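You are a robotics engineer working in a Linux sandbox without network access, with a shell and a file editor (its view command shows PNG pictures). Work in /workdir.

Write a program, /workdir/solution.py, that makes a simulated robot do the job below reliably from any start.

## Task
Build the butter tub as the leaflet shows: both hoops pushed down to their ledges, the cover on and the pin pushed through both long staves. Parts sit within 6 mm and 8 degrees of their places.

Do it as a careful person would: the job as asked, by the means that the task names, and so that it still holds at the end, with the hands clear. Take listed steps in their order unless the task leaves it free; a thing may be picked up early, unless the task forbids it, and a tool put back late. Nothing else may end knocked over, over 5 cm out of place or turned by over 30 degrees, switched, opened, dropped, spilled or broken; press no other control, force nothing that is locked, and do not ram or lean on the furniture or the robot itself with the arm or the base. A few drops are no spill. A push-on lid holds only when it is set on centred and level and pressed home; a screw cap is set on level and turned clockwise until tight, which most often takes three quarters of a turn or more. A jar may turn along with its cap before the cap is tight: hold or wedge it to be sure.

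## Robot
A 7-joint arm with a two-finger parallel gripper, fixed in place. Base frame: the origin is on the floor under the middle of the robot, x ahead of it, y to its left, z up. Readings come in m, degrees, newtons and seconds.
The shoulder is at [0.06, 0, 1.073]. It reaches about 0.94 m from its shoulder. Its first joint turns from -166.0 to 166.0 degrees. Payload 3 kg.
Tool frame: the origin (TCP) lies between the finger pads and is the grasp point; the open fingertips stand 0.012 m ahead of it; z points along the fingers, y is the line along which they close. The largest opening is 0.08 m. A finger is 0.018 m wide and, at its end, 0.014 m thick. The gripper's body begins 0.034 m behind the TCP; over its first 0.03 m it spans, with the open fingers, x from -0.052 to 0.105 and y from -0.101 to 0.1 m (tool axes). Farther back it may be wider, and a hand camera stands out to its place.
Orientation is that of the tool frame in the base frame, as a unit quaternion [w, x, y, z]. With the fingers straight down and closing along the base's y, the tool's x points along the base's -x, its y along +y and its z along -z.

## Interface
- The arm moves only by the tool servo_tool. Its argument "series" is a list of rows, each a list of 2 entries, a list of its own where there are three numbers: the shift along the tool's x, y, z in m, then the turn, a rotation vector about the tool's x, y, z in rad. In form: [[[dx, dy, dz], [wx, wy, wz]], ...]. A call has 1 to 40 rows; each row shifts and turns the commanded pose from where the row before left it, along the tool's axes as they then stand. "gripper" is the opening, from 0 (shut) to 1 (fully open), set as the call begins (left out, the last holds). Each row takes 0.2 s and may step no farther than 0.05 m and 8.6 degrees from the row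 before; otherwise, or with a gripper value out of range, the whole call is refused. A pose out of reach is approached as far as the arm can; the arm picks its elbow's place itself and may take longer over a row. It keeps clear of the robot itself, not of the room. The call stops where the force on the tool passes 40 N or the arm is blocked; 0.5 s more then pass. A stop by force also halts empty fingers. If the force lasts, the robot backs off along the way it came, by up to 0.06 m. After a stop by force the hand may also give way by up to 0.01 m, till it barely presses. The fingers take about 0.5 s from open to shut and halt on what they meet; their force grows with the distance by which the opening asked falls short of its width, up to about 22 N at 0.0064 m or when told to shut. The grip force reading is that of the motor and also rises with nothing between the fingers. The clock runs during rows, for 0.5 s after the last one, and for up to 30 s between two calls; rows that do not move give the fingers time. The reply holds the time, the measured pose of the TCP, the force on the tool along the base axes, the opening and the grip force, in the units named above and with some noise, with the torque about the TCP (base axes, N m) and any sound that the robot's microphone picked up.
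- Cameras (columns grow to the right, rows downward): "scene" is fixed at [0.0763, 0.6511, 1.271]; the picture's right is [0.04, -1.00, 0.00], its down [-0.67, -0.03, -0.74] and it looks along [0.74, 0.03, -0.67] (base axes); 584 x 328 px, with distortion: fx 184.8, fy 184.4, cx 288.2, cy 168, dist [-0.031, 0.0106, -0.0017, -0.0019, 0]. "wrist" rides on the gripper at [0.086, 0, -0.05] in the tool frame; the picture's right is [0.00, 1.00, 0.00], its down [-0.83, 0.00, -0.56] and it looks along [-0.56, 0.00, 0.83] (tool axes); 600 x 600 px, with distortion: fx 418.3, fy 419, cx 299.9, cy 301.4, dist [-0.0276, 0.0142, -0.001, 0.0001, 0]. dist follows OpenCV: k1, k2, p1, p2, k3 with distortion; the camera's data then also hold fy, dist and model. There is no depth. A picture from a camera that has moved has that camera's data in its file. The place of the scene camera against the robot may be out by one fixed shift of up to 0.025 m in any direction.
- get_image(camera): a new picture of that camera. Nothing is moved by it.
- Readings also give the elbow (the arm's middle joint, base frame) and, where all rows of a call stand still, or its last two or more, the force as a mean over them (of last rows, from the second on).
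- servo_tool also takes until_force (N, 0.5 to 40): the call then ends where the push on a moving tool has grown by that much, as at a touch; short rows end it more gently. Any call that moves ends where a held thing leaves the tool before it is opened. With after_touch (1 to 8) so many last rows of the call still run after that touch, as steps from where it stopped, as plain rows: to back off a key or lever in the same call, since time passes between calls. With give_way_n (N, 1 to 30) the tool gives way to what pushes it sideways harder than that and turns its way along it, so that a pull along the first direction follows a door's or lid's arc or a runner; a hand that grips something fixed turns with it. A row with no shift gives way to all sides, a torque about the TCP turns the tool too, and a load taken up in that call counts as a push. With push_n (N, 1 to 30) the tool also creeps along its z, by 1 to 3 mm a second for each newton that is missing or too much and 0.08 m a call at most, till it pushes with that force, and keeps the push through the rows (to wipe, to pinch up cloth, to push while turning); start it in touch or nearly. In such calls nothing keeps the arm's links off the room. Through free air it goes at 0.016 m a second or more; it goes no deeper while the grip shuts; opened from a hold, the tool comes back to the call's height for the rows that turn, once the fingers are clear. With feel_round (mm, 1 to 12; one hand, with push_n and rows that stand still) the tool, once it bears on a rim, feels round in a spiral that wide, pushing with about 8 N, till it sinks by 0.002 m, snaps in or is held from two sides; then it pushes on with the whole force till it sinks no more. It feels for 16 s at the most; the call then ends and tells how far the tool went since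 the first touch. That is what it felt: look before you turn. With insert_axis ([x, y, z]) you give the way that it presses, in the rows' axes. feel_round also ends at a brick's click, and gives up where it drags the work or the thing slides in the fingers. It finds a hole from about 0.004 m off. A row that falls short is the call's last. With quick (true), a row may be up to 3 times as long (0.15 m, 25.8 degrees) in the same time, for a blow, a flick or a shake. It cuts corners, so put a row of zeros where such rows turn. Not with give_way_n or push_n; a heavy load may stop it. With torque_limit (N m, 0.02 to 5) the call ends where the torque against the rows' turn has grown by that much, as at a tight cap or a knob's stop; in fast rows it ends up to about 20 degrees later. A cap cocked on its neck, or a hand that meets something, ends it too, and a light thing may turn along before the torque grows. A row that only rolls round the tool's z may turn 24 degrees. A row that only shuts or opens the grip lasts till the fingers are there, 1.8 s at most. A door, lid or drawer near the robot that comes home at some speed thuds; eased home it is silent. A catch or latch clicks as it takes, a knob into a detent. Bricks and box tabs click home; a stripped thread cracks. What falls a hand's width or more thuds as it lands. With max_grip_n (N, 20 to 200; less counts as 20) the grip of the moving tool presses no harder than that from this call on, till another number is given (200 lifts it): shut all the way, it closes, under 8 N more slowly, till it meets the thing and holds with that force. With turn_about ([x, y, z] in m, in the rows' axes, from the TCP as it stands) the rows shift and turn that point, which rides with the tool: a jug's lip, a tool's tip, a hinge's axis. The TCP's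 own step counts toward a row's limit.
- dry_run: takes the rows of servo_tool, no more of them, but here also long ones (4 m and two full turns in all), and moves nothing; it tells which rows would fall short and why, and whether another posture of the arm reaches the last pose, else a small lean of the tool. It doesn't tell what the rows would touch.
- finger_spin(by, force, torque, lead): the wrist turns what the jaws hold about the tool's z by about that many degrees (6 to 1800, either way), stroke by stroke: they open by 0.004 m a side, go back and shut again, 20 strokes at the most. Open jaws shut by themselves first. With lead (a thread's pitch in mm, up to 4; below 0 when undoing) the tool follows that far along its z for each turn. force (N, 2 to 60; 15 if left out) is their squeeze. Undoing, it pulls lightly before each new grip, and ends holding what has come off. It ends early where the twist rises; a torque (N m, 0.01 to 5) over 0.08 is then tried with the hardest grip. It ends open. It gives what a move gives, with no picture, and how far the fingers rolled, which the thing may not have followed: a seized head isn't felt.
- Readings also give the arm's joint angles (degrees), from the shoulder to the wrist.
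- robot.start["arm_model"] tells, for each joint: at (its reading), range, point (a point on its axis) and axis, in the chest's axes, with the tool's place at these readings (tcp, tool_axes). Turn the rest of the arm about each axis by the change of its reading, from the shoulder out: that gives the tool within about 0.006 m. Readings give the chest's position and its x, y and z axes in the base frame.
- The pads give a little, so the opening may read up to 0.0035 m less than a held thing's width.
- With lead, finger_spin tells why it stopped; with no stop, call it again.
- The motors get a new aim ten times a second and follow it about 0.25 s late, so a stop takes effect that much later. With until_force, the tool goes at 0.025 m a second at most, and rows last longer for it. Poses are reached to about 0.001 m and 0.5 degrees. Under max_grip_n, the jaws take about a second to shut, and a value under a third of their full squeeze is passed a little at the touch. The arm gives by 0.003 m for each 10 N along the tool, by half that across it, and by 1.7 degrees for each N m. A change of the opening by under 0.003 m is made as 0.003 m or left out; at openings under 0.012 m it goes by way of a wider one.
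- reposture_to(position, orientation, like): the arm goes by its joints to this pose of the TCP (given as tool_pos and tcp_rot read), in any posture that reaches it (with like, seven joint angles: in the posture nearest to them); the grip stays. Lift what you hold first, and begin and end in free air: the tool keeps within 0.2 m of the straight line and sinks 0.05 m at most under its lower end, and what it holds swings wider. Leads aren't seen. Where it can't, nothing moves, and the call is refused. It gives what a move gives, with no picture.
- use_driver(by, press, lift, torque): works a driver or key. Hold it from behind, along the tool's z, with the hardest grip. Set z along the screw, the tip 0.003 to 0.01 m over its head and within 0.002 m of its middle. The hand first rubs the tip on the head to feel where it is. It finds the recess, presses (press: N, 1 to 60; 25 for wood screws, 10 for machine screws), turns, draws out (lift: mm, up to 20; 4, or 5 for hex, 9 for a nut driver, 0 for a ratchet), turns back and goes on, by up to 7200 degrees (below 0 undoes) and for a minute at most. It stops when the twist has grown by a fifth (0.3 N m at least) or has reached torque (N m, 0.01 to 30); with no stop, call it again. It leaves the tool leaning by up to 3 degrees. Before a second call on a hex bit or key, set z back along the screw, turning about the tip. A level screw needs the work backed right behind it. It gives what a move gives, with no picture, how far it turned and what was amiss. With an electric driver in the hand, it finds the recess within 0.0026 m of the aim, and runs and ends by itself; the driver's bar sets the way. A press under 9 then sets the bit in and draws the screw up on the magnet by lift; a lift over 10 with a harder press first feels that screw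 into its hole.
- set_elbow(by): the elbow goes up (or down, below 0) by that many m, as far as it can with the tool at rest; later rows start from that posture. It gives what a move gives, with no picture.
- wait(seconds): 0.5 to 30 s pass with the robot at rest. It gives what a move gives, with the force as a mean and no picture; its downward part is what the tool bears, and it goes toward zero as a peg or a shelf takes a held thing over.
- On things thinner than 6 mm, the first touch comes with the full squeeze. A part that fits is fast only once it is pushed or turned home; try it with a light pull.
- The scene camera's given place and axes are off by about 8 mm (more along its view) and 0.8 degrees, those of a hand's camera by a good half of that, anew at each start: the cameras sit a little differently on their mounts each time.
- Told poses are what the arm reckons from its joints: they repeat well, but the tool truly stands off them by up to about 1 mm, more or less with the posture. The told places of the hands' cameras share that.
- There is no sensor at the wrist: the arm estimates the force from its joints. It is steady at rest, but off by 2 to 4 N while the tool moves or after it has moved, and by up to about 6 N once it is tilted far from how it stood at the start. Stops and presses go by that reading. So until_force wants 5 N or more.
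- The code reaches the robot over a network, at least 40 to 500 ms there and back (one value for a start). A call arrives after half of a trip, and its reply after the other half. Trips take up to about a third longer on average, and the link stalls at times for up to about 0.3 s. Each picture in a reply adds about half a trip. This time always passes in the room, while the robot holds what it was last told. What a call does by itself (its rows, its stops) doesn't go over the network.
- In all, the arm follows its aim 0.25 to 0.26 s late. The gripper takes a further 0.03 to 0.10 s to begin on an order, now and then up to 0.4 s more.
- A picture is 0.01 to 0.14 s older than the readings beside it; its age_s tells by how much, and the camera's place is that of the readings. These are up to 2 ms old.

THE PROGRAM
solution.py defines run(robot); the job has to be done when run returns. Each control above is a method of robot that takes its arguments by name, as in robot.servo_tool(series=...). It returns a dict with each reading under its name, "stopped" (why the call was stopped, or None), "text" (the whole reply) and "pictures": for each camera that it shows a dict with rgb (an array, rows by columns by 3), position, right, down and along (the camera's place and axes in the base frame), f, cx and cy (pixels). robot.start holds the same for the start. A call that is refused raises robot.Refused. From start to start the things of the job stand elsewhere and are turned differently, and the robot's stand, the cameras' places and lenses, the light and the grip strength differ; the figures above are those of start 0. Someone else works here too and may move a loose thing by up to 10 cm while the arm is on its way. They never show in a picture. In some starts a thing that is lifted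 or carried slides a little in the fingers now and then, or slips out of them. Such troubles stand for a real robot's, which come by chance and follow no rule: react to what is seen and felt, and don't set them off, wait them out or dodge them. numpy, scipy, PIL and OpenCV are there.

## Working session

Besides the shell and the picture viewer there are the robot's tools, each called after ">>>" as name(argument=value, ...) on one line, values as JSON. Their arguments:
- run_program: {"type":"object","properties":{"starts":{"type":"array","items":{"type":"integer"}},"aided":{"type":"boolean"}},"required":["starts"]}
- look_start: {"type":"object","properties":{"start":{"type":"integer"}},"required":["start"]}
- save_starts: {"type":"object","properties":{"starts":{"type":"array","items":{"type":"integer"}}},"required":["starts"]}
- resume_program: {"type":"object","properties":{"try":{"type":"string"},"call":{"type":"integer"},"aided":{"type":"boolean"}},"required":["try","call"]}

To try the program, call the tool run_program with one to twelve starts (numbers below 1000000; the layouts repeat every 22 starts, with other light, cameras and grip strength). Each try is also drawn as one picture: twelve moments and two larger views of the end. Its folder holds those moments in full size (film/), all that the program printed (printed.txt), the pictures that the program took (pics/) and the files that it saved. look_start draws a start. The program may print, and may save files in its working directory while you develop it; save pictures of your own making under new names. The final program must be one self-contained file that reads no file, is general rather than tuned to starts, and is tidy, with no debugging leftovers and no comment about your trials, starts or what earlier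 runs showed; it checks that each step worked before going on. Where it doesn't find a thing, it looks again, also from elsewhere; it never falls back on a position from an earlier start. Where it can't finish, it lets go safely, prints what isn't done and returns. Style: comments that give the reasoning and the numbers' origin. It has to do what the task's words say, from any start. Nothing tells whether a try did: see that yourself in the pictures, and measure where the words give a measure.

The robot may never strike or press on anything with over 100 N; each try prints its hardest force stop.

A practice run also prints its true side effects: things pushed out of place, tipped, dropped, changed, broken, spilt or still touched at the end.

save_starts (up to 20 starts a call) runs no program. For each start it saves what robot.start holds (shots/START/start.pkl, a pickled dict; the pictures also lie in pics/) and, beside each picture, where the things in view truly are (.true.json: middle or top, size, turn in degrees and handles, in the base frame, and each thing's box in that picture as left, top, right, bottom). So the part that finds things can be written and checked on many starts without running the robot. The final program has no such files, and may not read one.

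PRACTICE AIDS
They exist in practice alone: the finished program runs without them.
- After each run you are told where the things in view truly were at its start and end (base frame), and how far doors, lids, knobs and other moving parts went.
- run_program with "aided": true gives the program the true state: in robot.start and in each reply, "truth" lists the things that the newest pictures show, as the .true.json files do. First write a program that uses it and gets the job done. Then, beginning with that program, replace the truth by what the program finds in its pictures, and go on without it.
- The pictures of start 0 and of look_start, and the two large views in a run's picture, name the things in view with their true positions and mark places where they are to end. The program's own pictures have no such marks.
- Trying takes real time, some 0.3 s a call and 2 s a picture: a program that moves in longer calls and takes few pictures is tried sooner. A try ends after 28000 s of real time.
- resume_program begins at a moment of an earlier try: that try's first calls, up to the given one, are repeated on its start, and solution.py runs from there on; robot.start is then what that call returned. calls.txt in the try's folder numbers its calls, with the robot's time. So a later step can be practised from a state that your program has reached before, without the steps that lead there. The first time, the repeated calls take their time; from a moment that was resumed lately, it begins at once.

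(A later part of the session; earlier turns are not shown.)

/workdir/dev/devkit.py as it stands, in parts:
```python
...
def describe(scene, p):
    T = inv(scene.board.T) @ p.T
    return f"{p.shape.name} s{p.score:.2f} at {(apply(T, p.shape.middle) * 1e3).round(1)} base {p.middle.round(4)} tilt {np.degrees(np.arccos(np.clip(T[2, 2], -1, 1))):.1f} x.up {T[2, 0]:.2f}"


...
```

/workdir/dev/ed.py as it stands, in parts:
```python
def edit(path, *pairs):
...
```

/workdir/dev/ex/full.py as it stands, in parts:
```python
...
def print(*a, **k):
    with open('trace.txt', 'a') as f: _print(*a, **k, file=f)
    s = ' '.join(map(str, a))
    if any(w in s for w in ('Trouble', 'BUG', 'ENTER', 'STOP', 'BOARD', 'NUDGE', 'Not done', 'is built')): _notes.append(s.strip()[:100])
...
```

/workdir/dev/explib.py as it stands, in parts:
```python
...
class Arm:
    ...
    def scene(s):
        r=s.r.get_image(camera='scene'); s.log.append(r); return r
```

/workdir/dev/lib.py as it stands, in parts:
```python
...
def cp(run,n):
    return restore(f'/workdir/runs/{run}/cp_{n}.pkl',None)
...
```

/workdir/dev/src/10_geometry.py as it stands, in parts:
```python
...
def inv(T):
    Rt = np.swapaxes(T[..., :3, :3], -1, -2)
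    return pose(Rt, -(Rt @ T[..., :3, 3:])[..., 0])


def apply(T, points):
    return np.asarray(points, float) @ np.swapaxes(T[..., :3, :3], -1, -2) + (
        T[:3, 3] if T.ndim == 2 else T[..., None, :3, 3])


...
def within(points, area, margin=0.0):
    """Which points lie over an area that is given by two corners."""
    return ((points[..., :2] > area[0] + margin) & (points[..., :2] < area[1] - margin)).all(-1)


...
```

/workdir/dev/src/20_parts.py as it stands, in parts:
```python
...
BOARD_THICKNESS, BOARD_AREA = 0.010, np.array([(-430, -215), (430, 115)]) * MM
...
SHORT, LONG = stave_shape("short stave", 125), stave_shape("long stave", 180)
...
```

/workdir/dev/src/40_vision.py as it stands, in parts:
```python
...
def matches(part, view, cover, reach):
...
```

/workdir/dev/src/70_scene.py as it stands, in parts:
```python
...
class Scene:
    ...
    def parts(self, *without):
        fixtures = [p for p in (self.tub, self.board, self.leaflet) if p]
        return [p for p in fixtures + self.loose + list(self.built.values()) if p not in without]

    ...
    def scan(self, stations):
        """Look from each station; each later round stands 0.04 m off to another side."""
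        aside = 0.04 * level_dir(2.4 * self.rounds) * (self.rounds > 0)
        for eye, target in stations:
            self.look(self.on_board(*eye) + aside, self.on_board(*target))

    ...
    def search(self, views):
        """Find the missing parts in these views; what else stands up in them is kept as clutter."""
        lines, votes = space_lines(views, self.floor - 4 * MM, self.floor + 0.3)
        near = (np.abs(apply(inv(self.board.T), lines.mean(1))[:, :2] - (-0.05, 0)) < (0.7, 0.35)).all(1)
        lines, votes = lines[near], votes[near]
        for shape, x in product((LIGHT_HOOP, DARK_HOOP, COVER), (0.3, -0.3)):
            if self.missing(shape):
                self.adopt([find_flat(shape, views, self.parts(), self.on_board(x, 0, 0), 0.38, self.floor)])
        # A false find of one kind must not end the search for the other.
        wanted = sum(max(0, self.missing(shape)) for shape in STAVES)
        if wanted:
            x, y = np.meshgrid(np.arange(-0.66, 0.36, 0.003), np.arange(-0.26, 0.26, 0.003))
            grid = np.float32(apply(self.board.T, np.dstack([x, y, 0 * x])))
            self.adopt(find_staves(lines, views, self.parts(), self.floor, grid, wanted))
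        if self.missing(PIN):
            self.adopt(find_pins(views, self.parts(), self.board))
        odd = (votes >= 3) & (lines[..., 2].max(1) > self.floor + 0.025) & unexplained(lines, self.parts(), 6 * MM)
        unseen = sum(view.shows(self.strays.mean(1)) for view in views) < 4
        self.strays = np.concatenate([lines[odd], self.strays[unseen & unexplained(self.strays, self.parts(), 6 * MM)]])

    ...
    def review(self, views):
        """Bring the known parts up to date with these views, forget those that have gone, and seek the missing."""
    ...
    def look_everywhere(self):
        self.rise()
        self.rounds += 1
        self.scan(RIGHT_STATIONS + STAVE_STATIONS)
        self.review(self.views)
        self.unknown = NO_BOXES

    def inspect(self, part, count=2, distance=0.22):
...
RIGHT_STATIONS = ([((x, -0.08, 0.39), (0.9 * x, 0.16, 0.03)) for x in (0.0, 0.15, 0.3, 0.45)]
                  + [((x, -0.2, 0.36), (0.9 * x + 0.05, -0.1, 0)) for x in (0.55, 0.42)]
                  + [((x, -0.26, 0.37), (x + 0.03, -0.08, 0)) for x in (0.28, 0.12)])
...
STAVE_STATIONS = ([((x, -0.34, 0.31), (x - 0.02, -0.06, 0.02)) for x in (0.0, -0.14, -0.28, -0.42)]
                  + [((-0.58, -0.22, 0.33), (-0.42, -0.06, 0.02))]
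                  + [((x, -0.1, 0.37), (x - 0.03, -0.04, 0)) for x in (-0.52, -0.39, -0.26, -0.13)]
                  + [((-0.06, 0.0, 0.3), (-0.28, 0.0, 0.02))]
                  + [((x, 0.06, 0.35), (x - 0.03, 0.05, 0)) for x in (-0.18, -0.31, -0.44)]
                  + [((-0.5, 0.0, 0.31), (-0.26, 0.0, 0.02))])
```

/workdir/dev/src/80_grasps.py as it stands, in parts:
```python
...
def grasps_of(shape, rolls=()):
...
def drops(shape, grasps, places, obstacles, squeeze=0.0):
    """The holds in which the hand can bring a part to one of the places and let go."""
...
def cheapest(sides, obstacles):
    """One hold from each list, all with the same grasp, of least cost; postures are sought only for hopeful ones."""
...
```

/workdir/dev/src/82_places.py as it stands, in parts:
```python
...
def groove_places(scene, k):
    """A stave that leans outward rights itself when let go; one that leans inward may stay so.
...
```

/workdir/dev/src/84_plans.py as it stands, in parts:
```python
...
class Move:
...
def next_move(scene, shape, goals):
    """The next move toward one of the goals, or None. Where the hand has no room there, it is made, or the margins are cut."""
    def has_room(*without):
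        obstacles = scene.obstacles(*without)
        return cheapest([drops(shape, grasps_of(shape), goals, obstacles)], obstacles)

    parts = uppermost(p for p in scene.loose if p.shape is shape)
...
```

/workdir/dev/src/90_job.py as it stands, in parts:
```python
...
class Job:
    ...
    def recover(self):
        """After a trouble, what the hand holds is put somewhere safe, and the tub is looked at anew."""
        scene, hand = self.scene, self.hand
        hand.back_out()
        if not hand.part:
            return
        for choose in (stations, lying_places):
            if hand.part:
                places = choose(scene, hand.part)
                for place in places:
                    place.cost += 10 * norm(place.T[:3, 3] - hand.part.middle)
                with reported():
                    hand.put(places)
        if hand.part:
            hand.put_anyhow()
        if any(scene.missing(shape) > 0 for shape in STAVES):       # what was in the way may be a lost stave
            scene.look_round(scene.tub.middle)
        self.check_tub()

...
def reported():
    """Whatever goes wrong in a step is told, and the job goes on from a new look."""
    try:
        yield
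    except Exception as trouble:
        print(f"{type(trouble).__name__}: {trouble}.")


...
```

```bash
cd /workdir/dev; cat src/82_places.py
```

```text
# ------------------------------------------------------------------ places, and sliding what cannot be gripped

SHORT_TOP, LONG_TOP = GROOVE_FLOOR + SHORT.height, GROOVE_FLOOR + LONG.height
# Heights over the board: the hoops' lower rims on their ledges, the cover's plug within the staves.
HOME = {LIGHT_HOOP: 0.059, DARK_HOOP: 0.102, COVER: SHORT_TOP - 8 * MM}
# How the shut fingers may lean and turn on a lying part, in degrees, and how far behind it they come down to push it.
LEANS, TURNS = (0, 18, -18, 25, -25, 32, -32, 44, -44), sorted(range(0, 360, 15), key=lambda a: (a % 45 > 0, a % 90, a % 180))
NUDGE_GAP = 3 * MM


def groove_place(scene, k, out=0.0, aside=0.0, along=0.0):
    """The k-th of ten places round the tub, leaning by so many degrees and shifted along the groove.

    The stave comes from outside, where its bevels have room, but steeply: then it wedges
    its neighbours aside, whereas a level push would slide the tub. The groove is 23 mm deep
    and guides the foot once its 5.5 mm of chamfer are in.
    """
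    turn = k * 36 * DEG
    local = pose(rot(2, turn + along / GROOVE_RADIUS)) @ pose(p=(GROOVE_RADIUS, 0, GROOVE_FLOOR))
    local = local @ nudged(np.eye(4), np.array([7, 0, 12]) * MM, np.array([0, 0, 0, -aside, out, 0]) * DEG)
    outside = 0.08 * UP + 0.016 * level_dir(turn)
    return Place(scene.tub, local, [0.028 * UP, outside, outside + 0.01 * UP], 0.05 * out, name=k, guided=0.016)


def groove_places(scene, k):
    """A stave that leans outward rights itself when let go; one that leans inward may stay so.

    It goes midway between two neighbours, and keeps 0.9 of the joint's 1.4 mm from a single one.
    Next to a long stave, a lean out and away from it makes room for the hand's body.
    """
    offsets = {side: apply(inv(groove_place(scene, j).T) @ scene.built[j].T, 0.1 * UP)[1]
               for side, j in ((-1, (k - 1) % 10), (1, (k + 1) % 10)) if j in scene.built}
    along = (np.mean(list(offsets.values())) if len(offsets) == 2
             else sum(side * min(0, side * offset + 0.5 * MM) for side, offset in offsets.items()))
    away = {1: 1, 4: -1}.get(k % 5)
    return [groove_place(scene, k, 0.7, 0, along)] + ([groove_place(scene, k, 2, away, along)] if away and len(offsets) < 2 else [])


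def final_places(scene, shape):
    """Where a hoop, the cover or the pin is let go. The tub slides before the arm feels a level push, so their way in is watched."""
    def on_long_staves(*point):
        return [apply(inv(scene.tub.T) @ scene.built[k].T, np.array(point) * MM) for k in (0, 5)]

    if shape is PIN:
        # Along the line between the two holes, till the head is 1.5 mm from the stave.
        # The tip meets them 143 and 27 mm before that. The hand looks just past each, so that a miss hardly moves the tub.
        near, far = on_long_staves(8, 0, HOLE_HEIGHT / MM)
        back = unit(near - far)
        return [Place(scene.tub, pose(axes(back, -UP), near - 0.1435 * back), [d * MM * back for d in (11, 21, 40, 85, 125, 137, 158)],
                      name=shape, slack=3 * MM, beyond=0, watched=True, hidden=0.06)]
    shorts = np.mean([apply(inv(scene.tub.T) @ scene.built[k].T, SHORT.height * UP) for k in range(10)], 0) * [1, 1, 0]
    tops = on_long_staves(0, 0, LONG.height / MM)
    R = axes(UP, tops[0] - tops[1])
    if shape is COVER:
        # From above, its flats would catch on the long staves, which leave them under 1 mm. So it comes from the side, 6 mm over
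        # the short staves, where its round rim leads it in. The flats meet the long staves 51 mm before the middle.
        # In a hand that leans by 30 degrees, it is seen too poorly for that.
        over = (np.mean(on_long_staves(0, 0, 143), 0) - shorts) * [1, 1, 0] + 0.014 * UP
        ways = [[over + R @ (0, side * y * MM, z * MM) for y, z in ((0, 0), (42, 0), (68, 0), (68, 30))] for side in (-1, 1)]
        return [Place(scene.tub, pose(R, shorts + HOME[COVER] * UP), way, name=shape, slack=3 * MM, beyond=7 * MM,
                      force=15, watched=True, lean=24 * DEG) for way in ways]
    # A hoop is led over the short staves till the inner finger is about to meet them.
    end = SHORT_TOP - 6 * MM
    way = [np.mean(tops, 0) * [1, 1, 0] - shorts + (LONG_TOP + height - end) * UP for height in (-0.014, 0.012)]
    return [Place(scene.tub, pose(R, shorts + end * UP), way, name=shape, slack=3 * MM, beyond=0, watched=True)]


def pushing_way(scene, shape, sides):
    """A posture over a hoop and the tool's poses down to its ledge, from the first of these sides that has room; or None.

    The shut fingers lie along the hoop, with their inner edge 3.6 mm in from its rim and so 1 mm off
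    the staves. The hand leans out so that its body clears them too.
    """
    obstacles = scene.obstacles(*(p for p in scene.built.values() if p.shape is not LONG))
    for side, lean in product(sides, np.array([15, 22]) * DEG):
        R = axes((-np.sin(lean), 0, -np.cos(lean)), (1, 0, 0))
        edge = np.array([shape.radius - 1.35 * MM, 0, HOME[shape] + 0.017 + 3.6 * MM * np.tan(lean)])
        home = scene.tub.T @ pose(rot(2, side * DEG)) @ pose(R, edge - R @ (-9 * MM, 0, 12 * MM))
        above = shifted(home, (SHORT_TOP + 0.035 - edge[2]) * UP)
        way = between(above, shifted(home, -7 * MM * UP), 0.015, 1)
        if gaps(placed(way, hand_boxes(0.0)), obstacles).min() > 2 * MM:
            for q in few_postures(above):
                down = follow(q, way)
                if down is not None and gaps(link_boxes(down), obstacles).min() > LINK_ROOM:
                    return q, above, home
    return None


def place_of(scene, part):
    """The name of the place that a part is in, or None. A hoop has its place once it is round the long staves."""
    shape, T = part.shape, inv(scene.tub.T) @ part.T
    if shape in STAVES:
        k = int(round(heading(T[:3, 3]) / (36 * DEG))) % 10
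        there = close_to(part.T, groove_place(scene, k).T, 5 * MM, 7 * DEG)
        return k if there and shape is stave_for(k) else None
    if shape is PIN:
        ends = apply(T, [(0, 0, 0), (0, 0, 0.145)]) - (GROOVE_FLOOR + HOLE_HEIGHT) * UP
        there = norm(ends[:, 1:], axis=1).max() < 0.01 and abs(ends[1, 0] - 0.064) < 5 * MM and ends[0, 0] < -0.07
    elif shape is COVER:
        there = norm(T[:3, 3] - HOME[shape] * UP) < 4 * MM and T[2, 2] > np.cos(4 * DEG)
    else:
        there = norm(T[:2, 3]) < 0.012 and HOME[shape] - 0.01 < T[2, 3] < LONG_TOP - 0.005 and T[2, 2] > np.cos(20 * DEG)
    return shape if there else None


def finished_tub(scene):
    """The boxes of all ten staves in their places."""
    return boxes_of([Part(stave_for(k), groove_place(scene, k).T) for k in range(10)])


def is_free(place, part, scene, margin):
    """Whether the loose parts leave room for this part in the place and on its way in."""
    others = np.concatenate([scene.clutter, boxes_of([p for p in scene.loose if p is not part])])
    poses = shifted(place.T, np.array([np.zeros(3)] + place.entry))
    return gaps(placed(poses, part.shape.boxes), others).min() > margin


def slot_places(scene, part):
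    """The free slots of the racks: a stave stands in one while the hand takes a new grip.

    It is hardly pressed down there, since that would squeeze it out of a shallow grip.
    """
    places = [Place(scene.board, pose(rot(2, turn), (x * MM, y * MM, 0)) @ pose(p=(-7 * MM, 0, 0)), [0.045 * UP], 1.0, beyond=MM)
              for x, y, turn in product(RACK_SLOTS, RACK_ROWS, (0, np.pi))]
    places = [place for place in places if is_free(place, part, scene, 7 * MM)]
    lying = [p.middle for p in scene.loose if p is not part and p.shape in STAVES and p.T[2, 2] < 0.9]
    for place in places:        # a stave that stands is in the way of those that lie near
        place.cost += sum(0.15 * np.exp(-norm((middle - place.T[:3, 3])[:2]) / 0.08) for middle in lying)
        place.cost += 6 * max(0, out_from_shoulder(place.T[:3, 3]) - 0.66)
        place.cost += 0.3 * (place.local[1, 3] < -0.1)      # what slips over the front rack may bounce off the table
        place.cost += sum(norm(miss - place.T[:3, 3]) < 0.03 for miss in scene.misses)
    return places


def resting(shape, flat_down=True):
    """The pose of a part that lies on the plane z = 0 with its middle over the origin and its length along x."""
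    if shape is PIN:                            # on its head and its tip
        R, support = rot(1, 88 * DEG), (9.9, 0, 145)
    elif shape in STAVES and flat_down:
        R, support = axes((1, 0, 0), UP), (0, 0, 0)
    elif shape in STAVES:                       # on its thickest step and its top
        R, support = rot(1, 90 * DEG + np.arctan(6 * MM / (shape.height - 0.057))), (14, 0, 52)
    else:
        R, support = np.eye(3), (0, 0, 0)
    return pose(R, -np.r_[(R @ shape.middle)[:2], (R @ support)[2] * MM])


def lying_places(scene, part, avoid=()):
    """Roomy places to lay a part on the board, in good reach, clear of the tub and far from the points to avoid."""
    shape, board = part.shape, scene.board
    x, y = np.meshgrid(np.arange(-0.41, 0.42, 0.025), np.arange(-0.2, 0.11, 0.025))
    spots = np.c_[x.ravel(), y.ravel(), 0 * x.ravel()]
    spots = spots[norm(spots - apply(inv(board.T), scene.tub.T[:3, 3]), axis=1) > 0.15]
    others = np.concatenate([scene.clutter, board.boxes[1:], boxes_of(scene.parts(part, board)), finished_tub(scene)])
    reach = out_from_shoulder(apply(board.T, spots))
    base = 2 * np.abs(reach - 0.55) + 8 * np.maximum(0, 0.43 - reach)
    for point in [*avoid, *scene.misses]:
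        base += np.exp(-norm((apply(board.T, spots) - point)[:, :2], axis=1) / 0.08)
    places = []
    turns = np.arange(1 if shape in HOOPS else 12) * 30 * DEG
    for flat_down, turn in product((True, False)[:1 + (shape in STAVES)], turns):
        local = pose(rot(2, turn), spots) @ resting(shape, flat_down)
        room = gaps(placed(board.T @ local, shape.boxes), others, 0.045).min(1)
        on_board = within(apply(local, shape.points[::5]), BOARD_AREA, -6 * MM).all(1)
        cost = np.where(on_board & (room > 7 * MM), base + 20 * (0.045 - room), np.inf)
        for _ in range(2):
            k = cost.argmin()
            if cost[k] < np.inf:
                places.append(Place(board, local[k], [0.05 * UP], 2 + cost[k], slack=0.015, lying=True))
                cost[norm(spots - spots[k], axis=1) < 0.08] = np.inf
    return sorted(places, key=lambda place: place.cost)


def slides(scene, part):
    """Level slides that bring a lying part to where the fingers have room beside it, the shortest first.

    Each is the run of motions on its way, the pose in which the part should come to lie, and whether it sinks on the way.
    """
    shape, board = part.shape, scene.board
    lie = resting(shape, part.T[2, 0] > 0)
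    length = 0 if shape is COVER else 2
    yaw = heading(board.T[:3, :3].T @ part.T[:3, length])
    steps = [np.zeros(3)] + [d * MM * level_dir(a) for d in (12, 24, 38, 55, 80, 115, 160, 220)
                             for a in np.r_[np.arange(0, 360, 22.5 if d < 50 else 11.25) * DEG, yaw, yaw + np.pi]]
    # The part turns evenly on its way, or mostly at the end, where it may have more room.
    turns = [(0, 1)] + [(sign * a * DEG, lag) for a in (10, 22, 38, 55, 72, 90) for sign in (-1, 1) for lag in (1, 3)]
    steps, (turns, lags) = np.repeat(steps, len(turns), 0), np.tile(turns, (len(steps), 1)).T
    spots = apply(inv(board.T), part.middle) * [1, 1, 0] + steps
    ends = pose(rot(2, yaw + turns), spots) @ lie
    rim = apply(ends, shape.points[::5])
    # It has to end with its middle well on the board, or wholly on the table. One that lies across the board's edge may stay so.
    on_board = within(spots, BOARD_AREA, 0.024) & (part.middle[2] > board.T[2, 3] + 2 * MM)
    on_table = ~within(rim, BOARD_AREA, -2 * MM).any(1) & within(rim, TABLE_AREA).all(1)
    ends = board.T @ shifted(ends, -BOARD_THICKNESS * on_table[:, None] * UP)

    def motions(which, share):
        R = rot(2, share ** lags[which] * turns[which])
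        shift = (1 - (1 - share) ** lags[which])[..., None] * steps[which]
        return pose(R, part.middle - R @ part.middle + shift @ board.T[:3, :3].T)

    on_edge = ~on_board & ~on_table & within(rim, TABLE_AREA).all(1) & (0 < within(rim[0], BOARD_AREA).mean() < 0.7)
    ends[on_edge] = motions(on_edge, 1) @ part.T
    others = scene.parts(part)
    standing = np.concatenate([scene.clutter, boxes_of([p for p in others if p is not board]), board.boxes[1:]])
    live = np.flatnonzero(on_board | on_table | on_edge)
    live = live[gaps(placed(ends[live], shape.boxes), standing).min(1) > MM]
    fixed = np.concatenate([solid(others), scene.tub.boxes])
    least = min(gaps(placed(part.T, shape.core), fixed).min() - 0.7 * MM, MM)
    for share in (0.1, 0.2, 0.35, 0.5, 0.65, 0.8, 0.9, 1):
        live = live[gaps(placed(motions(live, share) @ part.T, shape.core), fixed).min(1) > least]
    # The room for the fingers beside the best few places along its length.
    sides = np.array([box((x - 11, x + 11), (side * 24, side * 45), (3, 40))
                      for x in np.linspace(-0.7, 0.7, 5) * shape.size / MM for side in (-1, 1)])
    frames = board.T @ pose(rot(2, yaw + turns[live]), spots[live] - BOARD_THICKNESS * on_table[live, None] * UP)
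    room = gaps(placed(frames, sides), np.concatenate([standing, board.boxes[:1]]), 0.02)
    room = np.sort(room.reshape(len(live), 5, 2).min(2), 1)[:, -3:]
    # The hand can lean along the part, so one that points at the robot may lie 0.1 m farther out.
    outward = (frames[:, :3, 3] - SHOULDER) * [1, 1, 0]
    reach = norm(outward, axis=1) - 0.1 * np.abs(dot(unit(outward), frames[:, :3, 0]))
    cost = (norm(steps[live], axis=1) / 0.1 + np.abs(turns[live]) / (50 * DEG) + 0.15 * lags[live] + 0.5 * (room < 2 * MM).sum(1)
            + 6 * np.maximum(0, reach - 0.64) + 60 * np.maximum(0, reach - 0.77)
            + 15 * np.maximum(0, 0.17 - norm(frames[:, :3, 3] - scene.tub.middle, axis=1)))
    for k in live[np.argsort(np.where(room[:, -1] > 2 * MM, cost, np.inf))[:(room[:, -1] > 2 * MM).sum()]]:
        yield motions(k, np.linspace(0, 1, 13)), ends[k], abs(apply(ends[k], shape.middle)[2] - part.middle[2]) > 2 * MM


def fingertips_at(point, line, across, lean):
    """The tool with its fingertips' lowest edge at a point, closing at an angle across a level line and leaning (degrees)."""
    closing = rot(2, across * DEG) @ line
    way = from_rotvec(lean * DEG * closing) @ -UP
    side = np.cross(closing, way)
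    return pose(axes(way, side), point - 0.012 * way + 9 * MM * np.sign(np.round(side[2], 3)) * side)


def with_room(tools, motion, obstacles):
    """Those of the tool's poses at which the shut hand has room both before and after a motion."""
    tools = np.reshape(tools, (-1, 4, 4))
    for T in (np.eye(4), motion):
        tools = tools[gaps(placed(T @ tools, hand_boxes(0.0)), obstacles, 2 * MM).min(1) > 1.5 * MM]
    return tools


def posture_over(path, obstacles):
    """A posture from which the shut fingers can come down to a path, follow it and rise again; or None."""
    above = shifted(path[0], 0.04 * UP)
    poses = np.concatenate([between(above, path[0], 0.02, 1), path, [shifted(path[-1], 0.04 * UP)]])
    if in_reach(poses).all() and gaps(placed(poses, hand_boxes(0.0)), obstacles).min() > 1.5 * MM:
        for q in few_postures(above):
            run = follow(q, poses)
            if run is not None and gaps(link_boxes(run), obstacles).min() > LINK_ROOM:
                return q
    return None


def sliding_path(scene, part, motions):
    """A posture over the part and the tool's poses by which the shut fingertips press on it and slide it; or None."""
    shape = part.shape
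    # Three points to press on; for a stave also some nearer its ends, in case the hand has no room at those.
    if shape in STAVES and part.T[2, 0] > 0:
        points = [(14, 0, 30), (11, 0, 75), (8, 0, shape.height / MM - 17), (14, 0, 10)]
    elif shape in STAVES:                       # between the two places on which it rests
        points = [(0, 0, z) for z in (*np.linspace(66, shape.height / MM - 22, 3), 45, shape.height / MM - 8)]
    else:
        points = [(x, 0, 32) for x in (-22, 0, 22)] if shape is COVER else [(0, 0, z) for z in (40, 90, 158)]
    points = apply(part.T, np.array(points) * MM) + (np.outer((5, 5, 9.9), UP) * MM if shape is PIN else 0)
    length = unit(part.T[:3, 0 if shape is COVER else 2] * [1, 1, 0])
    # The part turns with the fingers only if they touch it along a line, which on a stave's arc is its crown, and
    # if they also move it by some 0.7 mm for each degree. So it is pressed where it moves the most.
    turn = abs(to_rotvec(motions[-1, :3, :3])[2]) / DEG
    travels = norm(apply(motions[-1], points) - points, axis=1)
    order = np.argsort(-travels[:3]) if turn > 1 else (1, 0, 2)
    arched = turn > 1 and shape in STAVES and part.T[2, 0] > 0
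    obstacles = scene.obstacles(part)
    tools = [fingertips_at(points[k], length, across, lean)
             for lean, k, across in [*product(LEANS, order, TURNS), *product(LEANS, range(3, len(points)), TURNS)]
             if travels[k] >= 0.7 * MM * turn and not (arched and lean and across % 180)]
    for tool in with_room(tools, motions[-1], obstacles):
        q = posture_over(motions @ tool, obstacles)
        if q is not None:
            return q, motions @ tool
    return None


def nudges(scene, part):
    """Straight, level pushes that take a part from among its neighbours, the best first. How it then lies is seen afterwards."""
    shape, board, others = part.shape, scene.board, scene.parts(part)
    ways = level_dir(np.r_[np.arange(0, 360, 22.5) * DEG + heading(board.T[:3, 0]), heading(part.T[:3, 2]) + (0, np.pi)])
    steps = np.concatenate([d * MM * ways for d in (20, 45, 75, 110, 150)])
    # Pushed at its end it may veer, so it keeps off the table's edges. It may brush what lies, but not what stands.
    steps = steps[within(apply(inv(board.T), part.middle + steps), TABLE_AREA, 0.05)]
    standing = np.concatenate([scene.clutter, boxes_of(p for p in others if p is scene.tub or p.middle[2] > scene.floor + 0.05)])
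    for own, fixed, enough, give in ((shape.core, solid(others), MM, 1.5 * MM), (shape.boxes, standing, 8 * MM, 0.5 * MM)):
        least = min(gaps(placed(part.T, own), fixed).min(), enough) - give
        for share in np.linspace(0.1, 1, 10):
            steps = steps[gaps(placed(shifted(part.T, share * steps), own), fixed).min(1) > least]
    near = np.concatenate([boxes_of(p for p in scene.loose if p is not part), board.boxes[1:]])
    outlines, middles = apply(shifted(part.T, steps), shape.points[::8]), part.middle + steps
    crowding = np.array([np.exp(-point_gaps(points, near).min(1) / 0.02).mean() for points in outlines])
    cost = (4 * crowding + 2 * norm(steps, axis=1) + 6 * np.maximum(0, out_from_shoulder(middles) - 0.64)
            + 15 * np.maximum(0, 0.15 - norm(middles - scene.tub.middle, axis=1)))
    return steps[np.argsort(cost)]


def nudging_path(scene, part, step):
    """A posture and the tool's poses by which the shut fingers push a part in line with its middle; or None."""
    way, obstacles = unit(step), scene.obstacles(part)
    points = apply(part.T, part.shape.points) - part.middle
    points = points[np.abs(points @ np.cross(UP, way)) < 0.012]
    rear = points[points @ way < (points @ way).min() + 0.012]
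    backs = np.arange(-0.01, 0.06, 0.001)
    tools = [fingertips_at(part.middle + (rear @ way).min() * way + (rear[:, 2].max() - depth * MM) * UP, way, across, lean)
             for lean, depth, across in product(LEANS, (10, 7, 4.5), TURNS)]
    for tool in with_room(tools, pose(p=step), obstacles):
        starts = shifted(tool, -backs[:, None] * way)
        clear = gaps(placed(starts, hand_boxes(0.0)), part.boxes).min(1) > NUDGE_GAP
        if clear[-1]:
            path = shifted(starts[clear.argmax()], np.linspace(0, 1, 13)[:, None] * (step + NUDGE_GAP * way))
            q = posture_over(path, obstacles)
            if q is not None and gaps(placed(shifted(path[0], np.outer((0.01, 0.02, 0.04), UP)), hand_boxes(0.0)), part.boxes).min() > MM:
                return q, path
    return None
```

```bash
cd /workdir/dev; cat > e1.py <<'EOF'
from ed import edit
edit('src/70_scene.py',
("""        near = (np.abs(apply(inv(self.board.T), lines.mean(1))[:, :2] - (-0.05, 0)) < (0.7, 0.35)).all(1)
        lines, votes = lines[near], votes[near]
""","""        spots = apply(inv(self.board.T), lines.mean(1))
        # Nothing on the board is taller than a long stave, so lines above that are chance matches.
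        real = (np.abs(spots[:, :2] - (-0.05, 0)) < (0.7, 0.35)).all(1) & ~(within(spots, BOARD_AREA) & (spots[:, 2] > 0.195))
        lines, votes = lines[real], votes[real]
"""),
("""        self.scan(RIGHT_STATIONS + STAVE_STATIONS)
        self.review(self.views)
""","""        self.scan(RIGHT_STATIONS + STAVE_STATIONS)
        self.strays = self.strays[:0]
        self.review(self.views)
"""))
edit('src/84_plans.py',
("""    def has_room(*without):
        obstacles = scene.obstacles(*without)
        return cheapest([drops(shape, grasps_of(shape), goals, obstacles)], obstacles)
""","""    def has_room(*without):     # a stave that comes from a slot is held by its faces, not by its far wider edges
        obstacles, grasps = scene.obstacles(*without), grasps_of(shape)
        return cheapest([drops(shape, grasps[grasps.width < 0.025], goals, obstacles)], obstacles)
"""))
edit('src/90_job.py',
("""            with reported():
                left[0][1]()
""","""            with reported():
                # With no progress for long, something may have been misread.
                (self.scene.look_everywhere if idle % 12 == 11 and self.scene.surveyed else left[0][1])()
"""))
EOF
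python e1.py; cat > t4.py <<'EOF'
from lib import *
run='053_start302'
j=cp(run,434); s=j.scene
for p in s.parts(): print(describe(s,p))
goals=groove_places(s,1)
t=time.time(); m=next_move(s,SHORT,goals); print(m and (describe(s,m.part), m.plan and m.plan[1].place.name), time.time()-t)
s.strays=s.strays[:0]
goals=groove_places(s,1)
t=time.time(); m=next_move(s,SHORT,goals); print(m and (describe(s,m.part), m.plan and m.plan[1].place.name), time.time()-t)
EOF
python t4.py; cat devkit.py ex/full.py build.py
```

```text
tub bottom s0.70 at [-0.4 -0.1 14.3] base [0.4522 0.3961 0.7437] tilt 0.0 x.up 0.00
board s0.62 at [  0.  -50.    4.8] base [0.4171 0.3606 0.7342] tilt 0.0 x.up 0.00
leaflet s0.00 at [134.8 320.   78.5] base [0.7742 0.5266 0.8081] tilt 30.0 x.up 0.00
light hoop s0.74 at [174.7  24.8   8.7] base [0.5935 0.2898 0.7382] tilt 0.1 x.up 0.00
dark hoop s0.78 at [ 294.9 -140.9    8.8] base [0.5611 0.0877 0.7382] tilt 0.2 x.up -0.00
cover s0.77 at [387.7  45.3  15.8] base [0.7584 0.1536 0.7452] tilt 0.1 x.up -0.00
short stave s0.86 at [-189.2  -34.2   26.5] base [0.2946 0.5057 0.756 ] tilt 70.0 x.up 0.94
pin s0.67 at [ -14.2 -160.1   16.5] base [0.3292 0.2929 0.746 ] tilt 90.0 x.up -1.00
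short stave s0.63 at [-265.9    4.8   62.5] base [0.2681 0.5875 0.792 ] tilt 0.1 x.up 0.00
short stave s0.75 at [ 165.1 -149.7    7.2] base [0.4633 0.1734 0.7366] tilt 89.8 x.up 1.00
short stave s0.87 at [290.8  26.3   6.6] base [0.6766 0.2087 0.7361] tilt 94.5 x.up -1.00
short stave s0.88 at [-155.  -135.1   62.5] base [0.2474 0.4102 0.7919] tilt 0.3 x.up -0.00
short stave s0.82 at [ 390.2 -100.4    6.5] base [0.6572 0.0489 0.7359] tilt 94.7 x.up -1.00
short stave s0.74 at [-156.3    5.4   62.5] base [0.3459 0.5103 0.792 ] tilt 0.1 x.up 0.00
short stave s0.68 at [-265.  -134.5   62.5] base [0.1701 0.4885 0.792 ] tilt 0.2 x.up -0.00
long stave s0.68 at [61.1 -0.1 95.3] base [0.4956 0.3526 0.8247] tilt 0.0 x.up 0.00
long stave s0.75 at [-62.   -0.   95.3] base [0.4087 0.4398 0.8247] tilt 0.0 x.up -0.00
('short stave s0.87 at [290.8  26.3   6.6] base [0.6766 0.2087 0.7361] tilt 94.5 x.up -1.00', None) 15.866652011871338
('short stave s0.63 at [-265.9    4.8   62.5] base [0.2681 0.5875 0.792 ] tilt 0.1 x.up 0.00', 1) 0.3357563018798828
# ---- development only
import io, os, pickle, time, json
np.set_printoptions(precision=4, suppress=True, linewidth=170)
SH = {s.name: s for s in (SHORT, LONG, LIGHT_HOOP, DARK_HOOP, COVER, PIN, BOTTOM, BOARD)}


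Mount = Calibration


class Counted:
    def __init__(self, robot, n=0):
        self.r, self.n, self.start, self.Refused, self.last, self.truth = robot, n, robot.start, robot.Refused, robot.start, {}

    def __getattr__(self, name):
        f = getattr(self.r, name)

        def g(**kw):
            out = f(**kw)
            self.n += 1
            if name == 'get_image': open('q.txt', 'a').write(json.dumps([self.n, self.last['joint angles'], self.last['finger_gap']]) + '\n')
            if name == 'get_image' and out.get('truth'):
                self.truth[self.n] = out['truth']; open('truth.txt', 'a').write(json.dumps([self.n, out['truth']]) + '\n')
            self.last = out if 'clock' in out else self.last
            return out
        return g


class Saver(pickle.Pickler):
    def persistent_id(self, o):
        if isinstance(o, Shape) and o.name in SH: return ('shape', o.name)
        if isinstance(o, Counted): return ('robot', '')
        if isinstance(o, View): return ('view', '')
        if isinstance(o, type) and o.__name__ in globals() and globals()[o.__name__] is o and o.__module__ == Shape.__module__: return ('class', o.__name__)


def checkpoint(obj, robot, name=''):
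    with open(f'cp_{robot.n}.pkl', 'wb') as f:
        Saver(f, 2).dump(obj)
    print('checkpoint', robot.n, name, 't=%.0f' % robot.last['clock'], 'cpu=%.0f' % time.process_time())


def restore(path, robot):
    class Loader(pickle.Unpickler):
        def persistent_load(self, k):
            return {'shape': lambda: SH[k[1]], 'robot': lambda: robot, 'view': lambda: None, 'class': lambda: globals()[k[1]]}[k[0]]()
    job = Loader(open(path, 'rb')).load()
    for k, v in (('phantoms', []), ('rounds', 0), ('misses', []), ('slides', [])): job.scene.__dict__.setdefault(k, v)
    job.scene.slides = [x if isinstance(x, tuple) else (np.eye(4), x) for x in job.scene.slides]
    for p in job.scene.parts():
        for k, v in (('doubts', 0), ('stuck', False)): p.__dict__.setdefault(k, v)
    if 'mount' in job.arm.__dict__:
        job.arm.calibration = c = job.arm.__dict__.pop('mount'); c.mount, c.joints = c.offset, np.zeros(7); job.arm.error = np.eye(4)
    return job


def describe(scene, p):
    T = inv(scene.board.T) @ p.T
    return f"{p.shape.name} s{p.score:.2f} at {(apply(T, p.shape.middle) * 1e3).round(1)} base {p.middle.round(4)} tilt {np.degrees(np.arccos(np.clip(T[2, 2], -1, 1))):.1f} x.up {T[2, 0]:.2f}"


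def err(arm, T):
    return f"err {((arm.T[:3, 3] - T[:3, 3]) * 1e3).round(2)} {(to_rotvec(arm.T[:3, :3] @ T[:3, :3].T) / DEG).round(2)} F {arm.force.round(1)} gap {arm.opening * 1e3:.1f} {arm.stopped}"


def trace(robot):
    """Log the main steps without any debugging in the program proper."""
    def t(): return '[%d t%.0f c%.0f]' % (robot.n, robot.last['clock'], time.process_time())
    def loc(scene, T, shape):
        m = apply(inv(scene.board.T) @ T, shape.middle) * 1e3
        return '(%.0f,%.0f,%.0f)' % tuple(m)
    def dT(A, B):
        D = inv(A) @ B
        return f"{(D[:3, 3] * 1e3).round(1)} {(to_rotvec(D[:3, :3]) / DEG).round(1)}"
    def wrap(cls, name, before=None, after=None):
        f = getattr(cls, name)
        def g(self, *a, **k):
            ctx = before(self, *a, **k) if before else None
            out = f(self, *a, **k)
            if after: after(self, ctx, out, *a, **k)
            return out
        setattr(cls, name, g)
    def b_make(job, move, goals):
        pl = move.plan[1].place if move.plan else None
        print(t(), 'MOVE', move.part.shape.name, loc(job.scene, move.part.T, move.part.shape), 'up', move.part.T[2, :3].round(2), '->', 'NUDGE' if move.step is not None else 'slide %.0f' % (to_rotvec(move.motions[-1, :3, :3])[2] / DEG) if pl is None else getattr(pl.name, 'name', pl.name), loc(job.scene, move.end, move.part.shape), 'c%.1f' % total_cost(move.plan))
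    wrap(Job, 'make', b_make)
    wrap(Hand, 'take', lambda h, p, hold, v: print('  take w%.0f' % (hold.width * 1e3), 'at', (hold.grasp[:3, 3] * 1e3).round(0), 'way', hold.grasp[:3, 2].round(2), 'down %.2f' % (hold.T @ hold.grasp)[2, 2], 'shallow' * int(hold.shallow)))
    wrap(Arm, 'feel', None, lambda a, c, out, *g, **k: (a.stopped or out > 1.5e-3) and print('   feel short %.1f F' % (out * 1e3), a.force.round(1), str(a.stopped)[:50]))
    wrap(Hand, 'glance', None, lambda h, c, out, p, v: print('   glance', (apply(out, p.middle) - p.middle).round(4) * 1e3))
    wrap(Hand, 'measure', lambda h: h.grip, lambda h, c, out: print('   ' + t(), 'in hand gap %.1f' % (h.arm.opening * 1e3), bool(out), dT(c, h.grip)))
    wrap(Scene, 'update', lambda s, p, *a: p.T, lambda s, c, out, p, v, *a: (not out or p not in s.built.values() or p.shape not in STAVES or np.any(np.greater(apart(c, p.T), (0.002, 0.025)))) and print('   update', p.shape.name, out, 's%.2f' % p.score, len(v), dT(c, p.T)))
    wrap(Scene, 'refit_tub', lambda s, *a: s.tub.T, lambda s, c, out, *a: print('   tub', out, 's%.2f' % s.tub.score, dT(c, s.tub.T)))
    wrap(Scene, 'refit_board', lambda s, *a: s.board.T, lambda s, c, out, *a: c is not s.board.T and print('   BOARD moved', dT(c, s.board.T)))
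    wrap(Scene, 'recalibrate', None, lambda s, c, out, v: print('CAL', (s.arm.calibration.mount[:3, 3] * 1e3).round(1), (to_rotvec(s.arm.calibration.mount[:3, :3]) / DEG).round(2), (s.arm.calibration.joints / DEG).round(2), s.tub.T[:3, 3], 's%.2f %.2f' % (rate(s.tub, v).score, rate(s.board, v).score)))
    wrap(Scene, 'search', None, lambda s, c, out, v: print(t(), 'SEARCH', len(v), 'missing', {k.name: s.missing(k) for k in KIT if s.missing(k)}, 'strays', len(s.strays), versus(s, len(v))))
    def versus(s, n):
        T = {(x['name'], tuple(np.round(x['centre'], 2))): x for k in sorted(robot.truth)[-n:] for x in robot.truth[k] if 'board' not in x['name'] and 'leaflet' not in x['name']}
        P = s.parts(s.board, s.leaflet)
        def same(x, p): return p.shape.name.split()[-1] in x['name'] and (p.shape not in STAVES + HOOPS or p.shape.name == x['name']) and norm(p.middle - x['centre']) < 0.006
        return 'UNSEEN %s' % [(x['name'], (apply(inv(s.board.T), x['centre']) * 1e3).round().tolist(), x['tilt']) for x in T.values() if not any(same(x, p) for p in P)] + ' UNTRUE %s' % [describe(s, p) for p in P if T and n > 12 and not any(same(x, p) for x in T.values())]
    def tops(s):
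        return ' '.join('%d:%.2f(%.1f,%.1f)' % (k, p.score, *(apply(inv(groove_place(s, k).T) @ p.T, p.shape.height * UP)[:2] * 1e3)) for k, p in sorted((k, p) for k, p in s.built.items() if p.shape in STAVES))
    wrap(Scene, 'review_tub', None, lambda s, c, out, *a: print('  TUB doubt', out, tops(s)))
    wrap(Hand, 'push_hoop', None, lambda h, c, out, shape, sides: print('  ' + t(), 'PUSH', shape.name, sides[0], None if out is None else round(out * 1e3, 1)))
    wrap(Hand, 'enter', None, lambda h, c, out, *a: out or print('  ' + t(), 'ENTER FAILED'))
    saved = [0]
    def save(j, c, out):
        if saved[0] != robot.n: checkpoint(j, robot)
        saved[0] = robot.n
    wrap(Job, 'recover', None, save)
    wrap(Hand, 'straighten', lambda h, p, pl: print('  STRAIGHTEN', pl.name, dT(pl.T, p.T)))
    wrap(Arm, 'call', None, lambda a, c, out, ctl, aim, **k: a.stopped and 'changed b' not in str(a.stopped) and print('  ' + t(), 'STOP', ctl, a.force.round(1), a.stopped))
    count = [0]
    @contextmanager
    def rep():
        try: yield
        except Trouble as e:
            print(t(), 'Trouble:', e); count[0] += 1
        except Exception:
            import traceback; print(t(), 'BUG', traceback.format_exc())
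    globals()['reported'] = rep
    best = [99, 0]; left = Job.steps_left
    def steps_left(job):
        out = left(job); still = len(out) - len(job.scene.built)
        if still < best[0]: best[:] = still, count[0]
        if count[0] - best[1] > 9: print('GIVING UP (dev)'); return [(w, lambda: None) for w, _ in out]
        return out
    Job.steps_left = steps_left
    g = globals(); hp = g['held_pose']
    def held(*a):
        shape, tool, grip, view, cover = a
        with open('held.pkl', 'ab') as f: pickle.dump((robot.n, shape.name, tool, grip, cover, view.T), f)
        out = hp(*a); print('   held s%.2f' % (out.score if out else 0), end=''); return out
    g['held_pose'] = held
_run = run
_print = print
_notes = []
def print(*a, **k):
    with open('trace.txt', 'a') as f: _print(*a, **k, file=f)
    s = ' '.join(map(str, a))
    if any(w in s for w in ('Trouble', 'BUG', 'ENTER', 'STOP', 'BOARD', 'NUDGE', 'Not done', 'is built')): _notes.append(s.strip()[:100])
def run(robot):
    robot = Counted(robot); trace(robot)
    _run(robot)
    _print('\n'.join(_notes[-14:]))
import glob,sys
src=''.join(open(f).read().rstrip()+'\n\n\n' for f in sorted(glob.glob('/workdir/dev/src/*.py')))
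if len(sys.argv)>1:
    ex=open(sys.argv[1]).read()
    if len(sys.argv)>2: ex=ex.replace('RUN',sys.argv[2]).replace('CALL',sys.argv[3])
    src+=open('/workdir/dev/devkit.py').read()+'\n\n'+ex
compile(src,'solution','exec')
open('/workdir/solution.py','w').write(src.rstrip()+'\n')
```

```bash
cd /workdir/dev; python build.py ex/full.py
```

```text
(no output)
```

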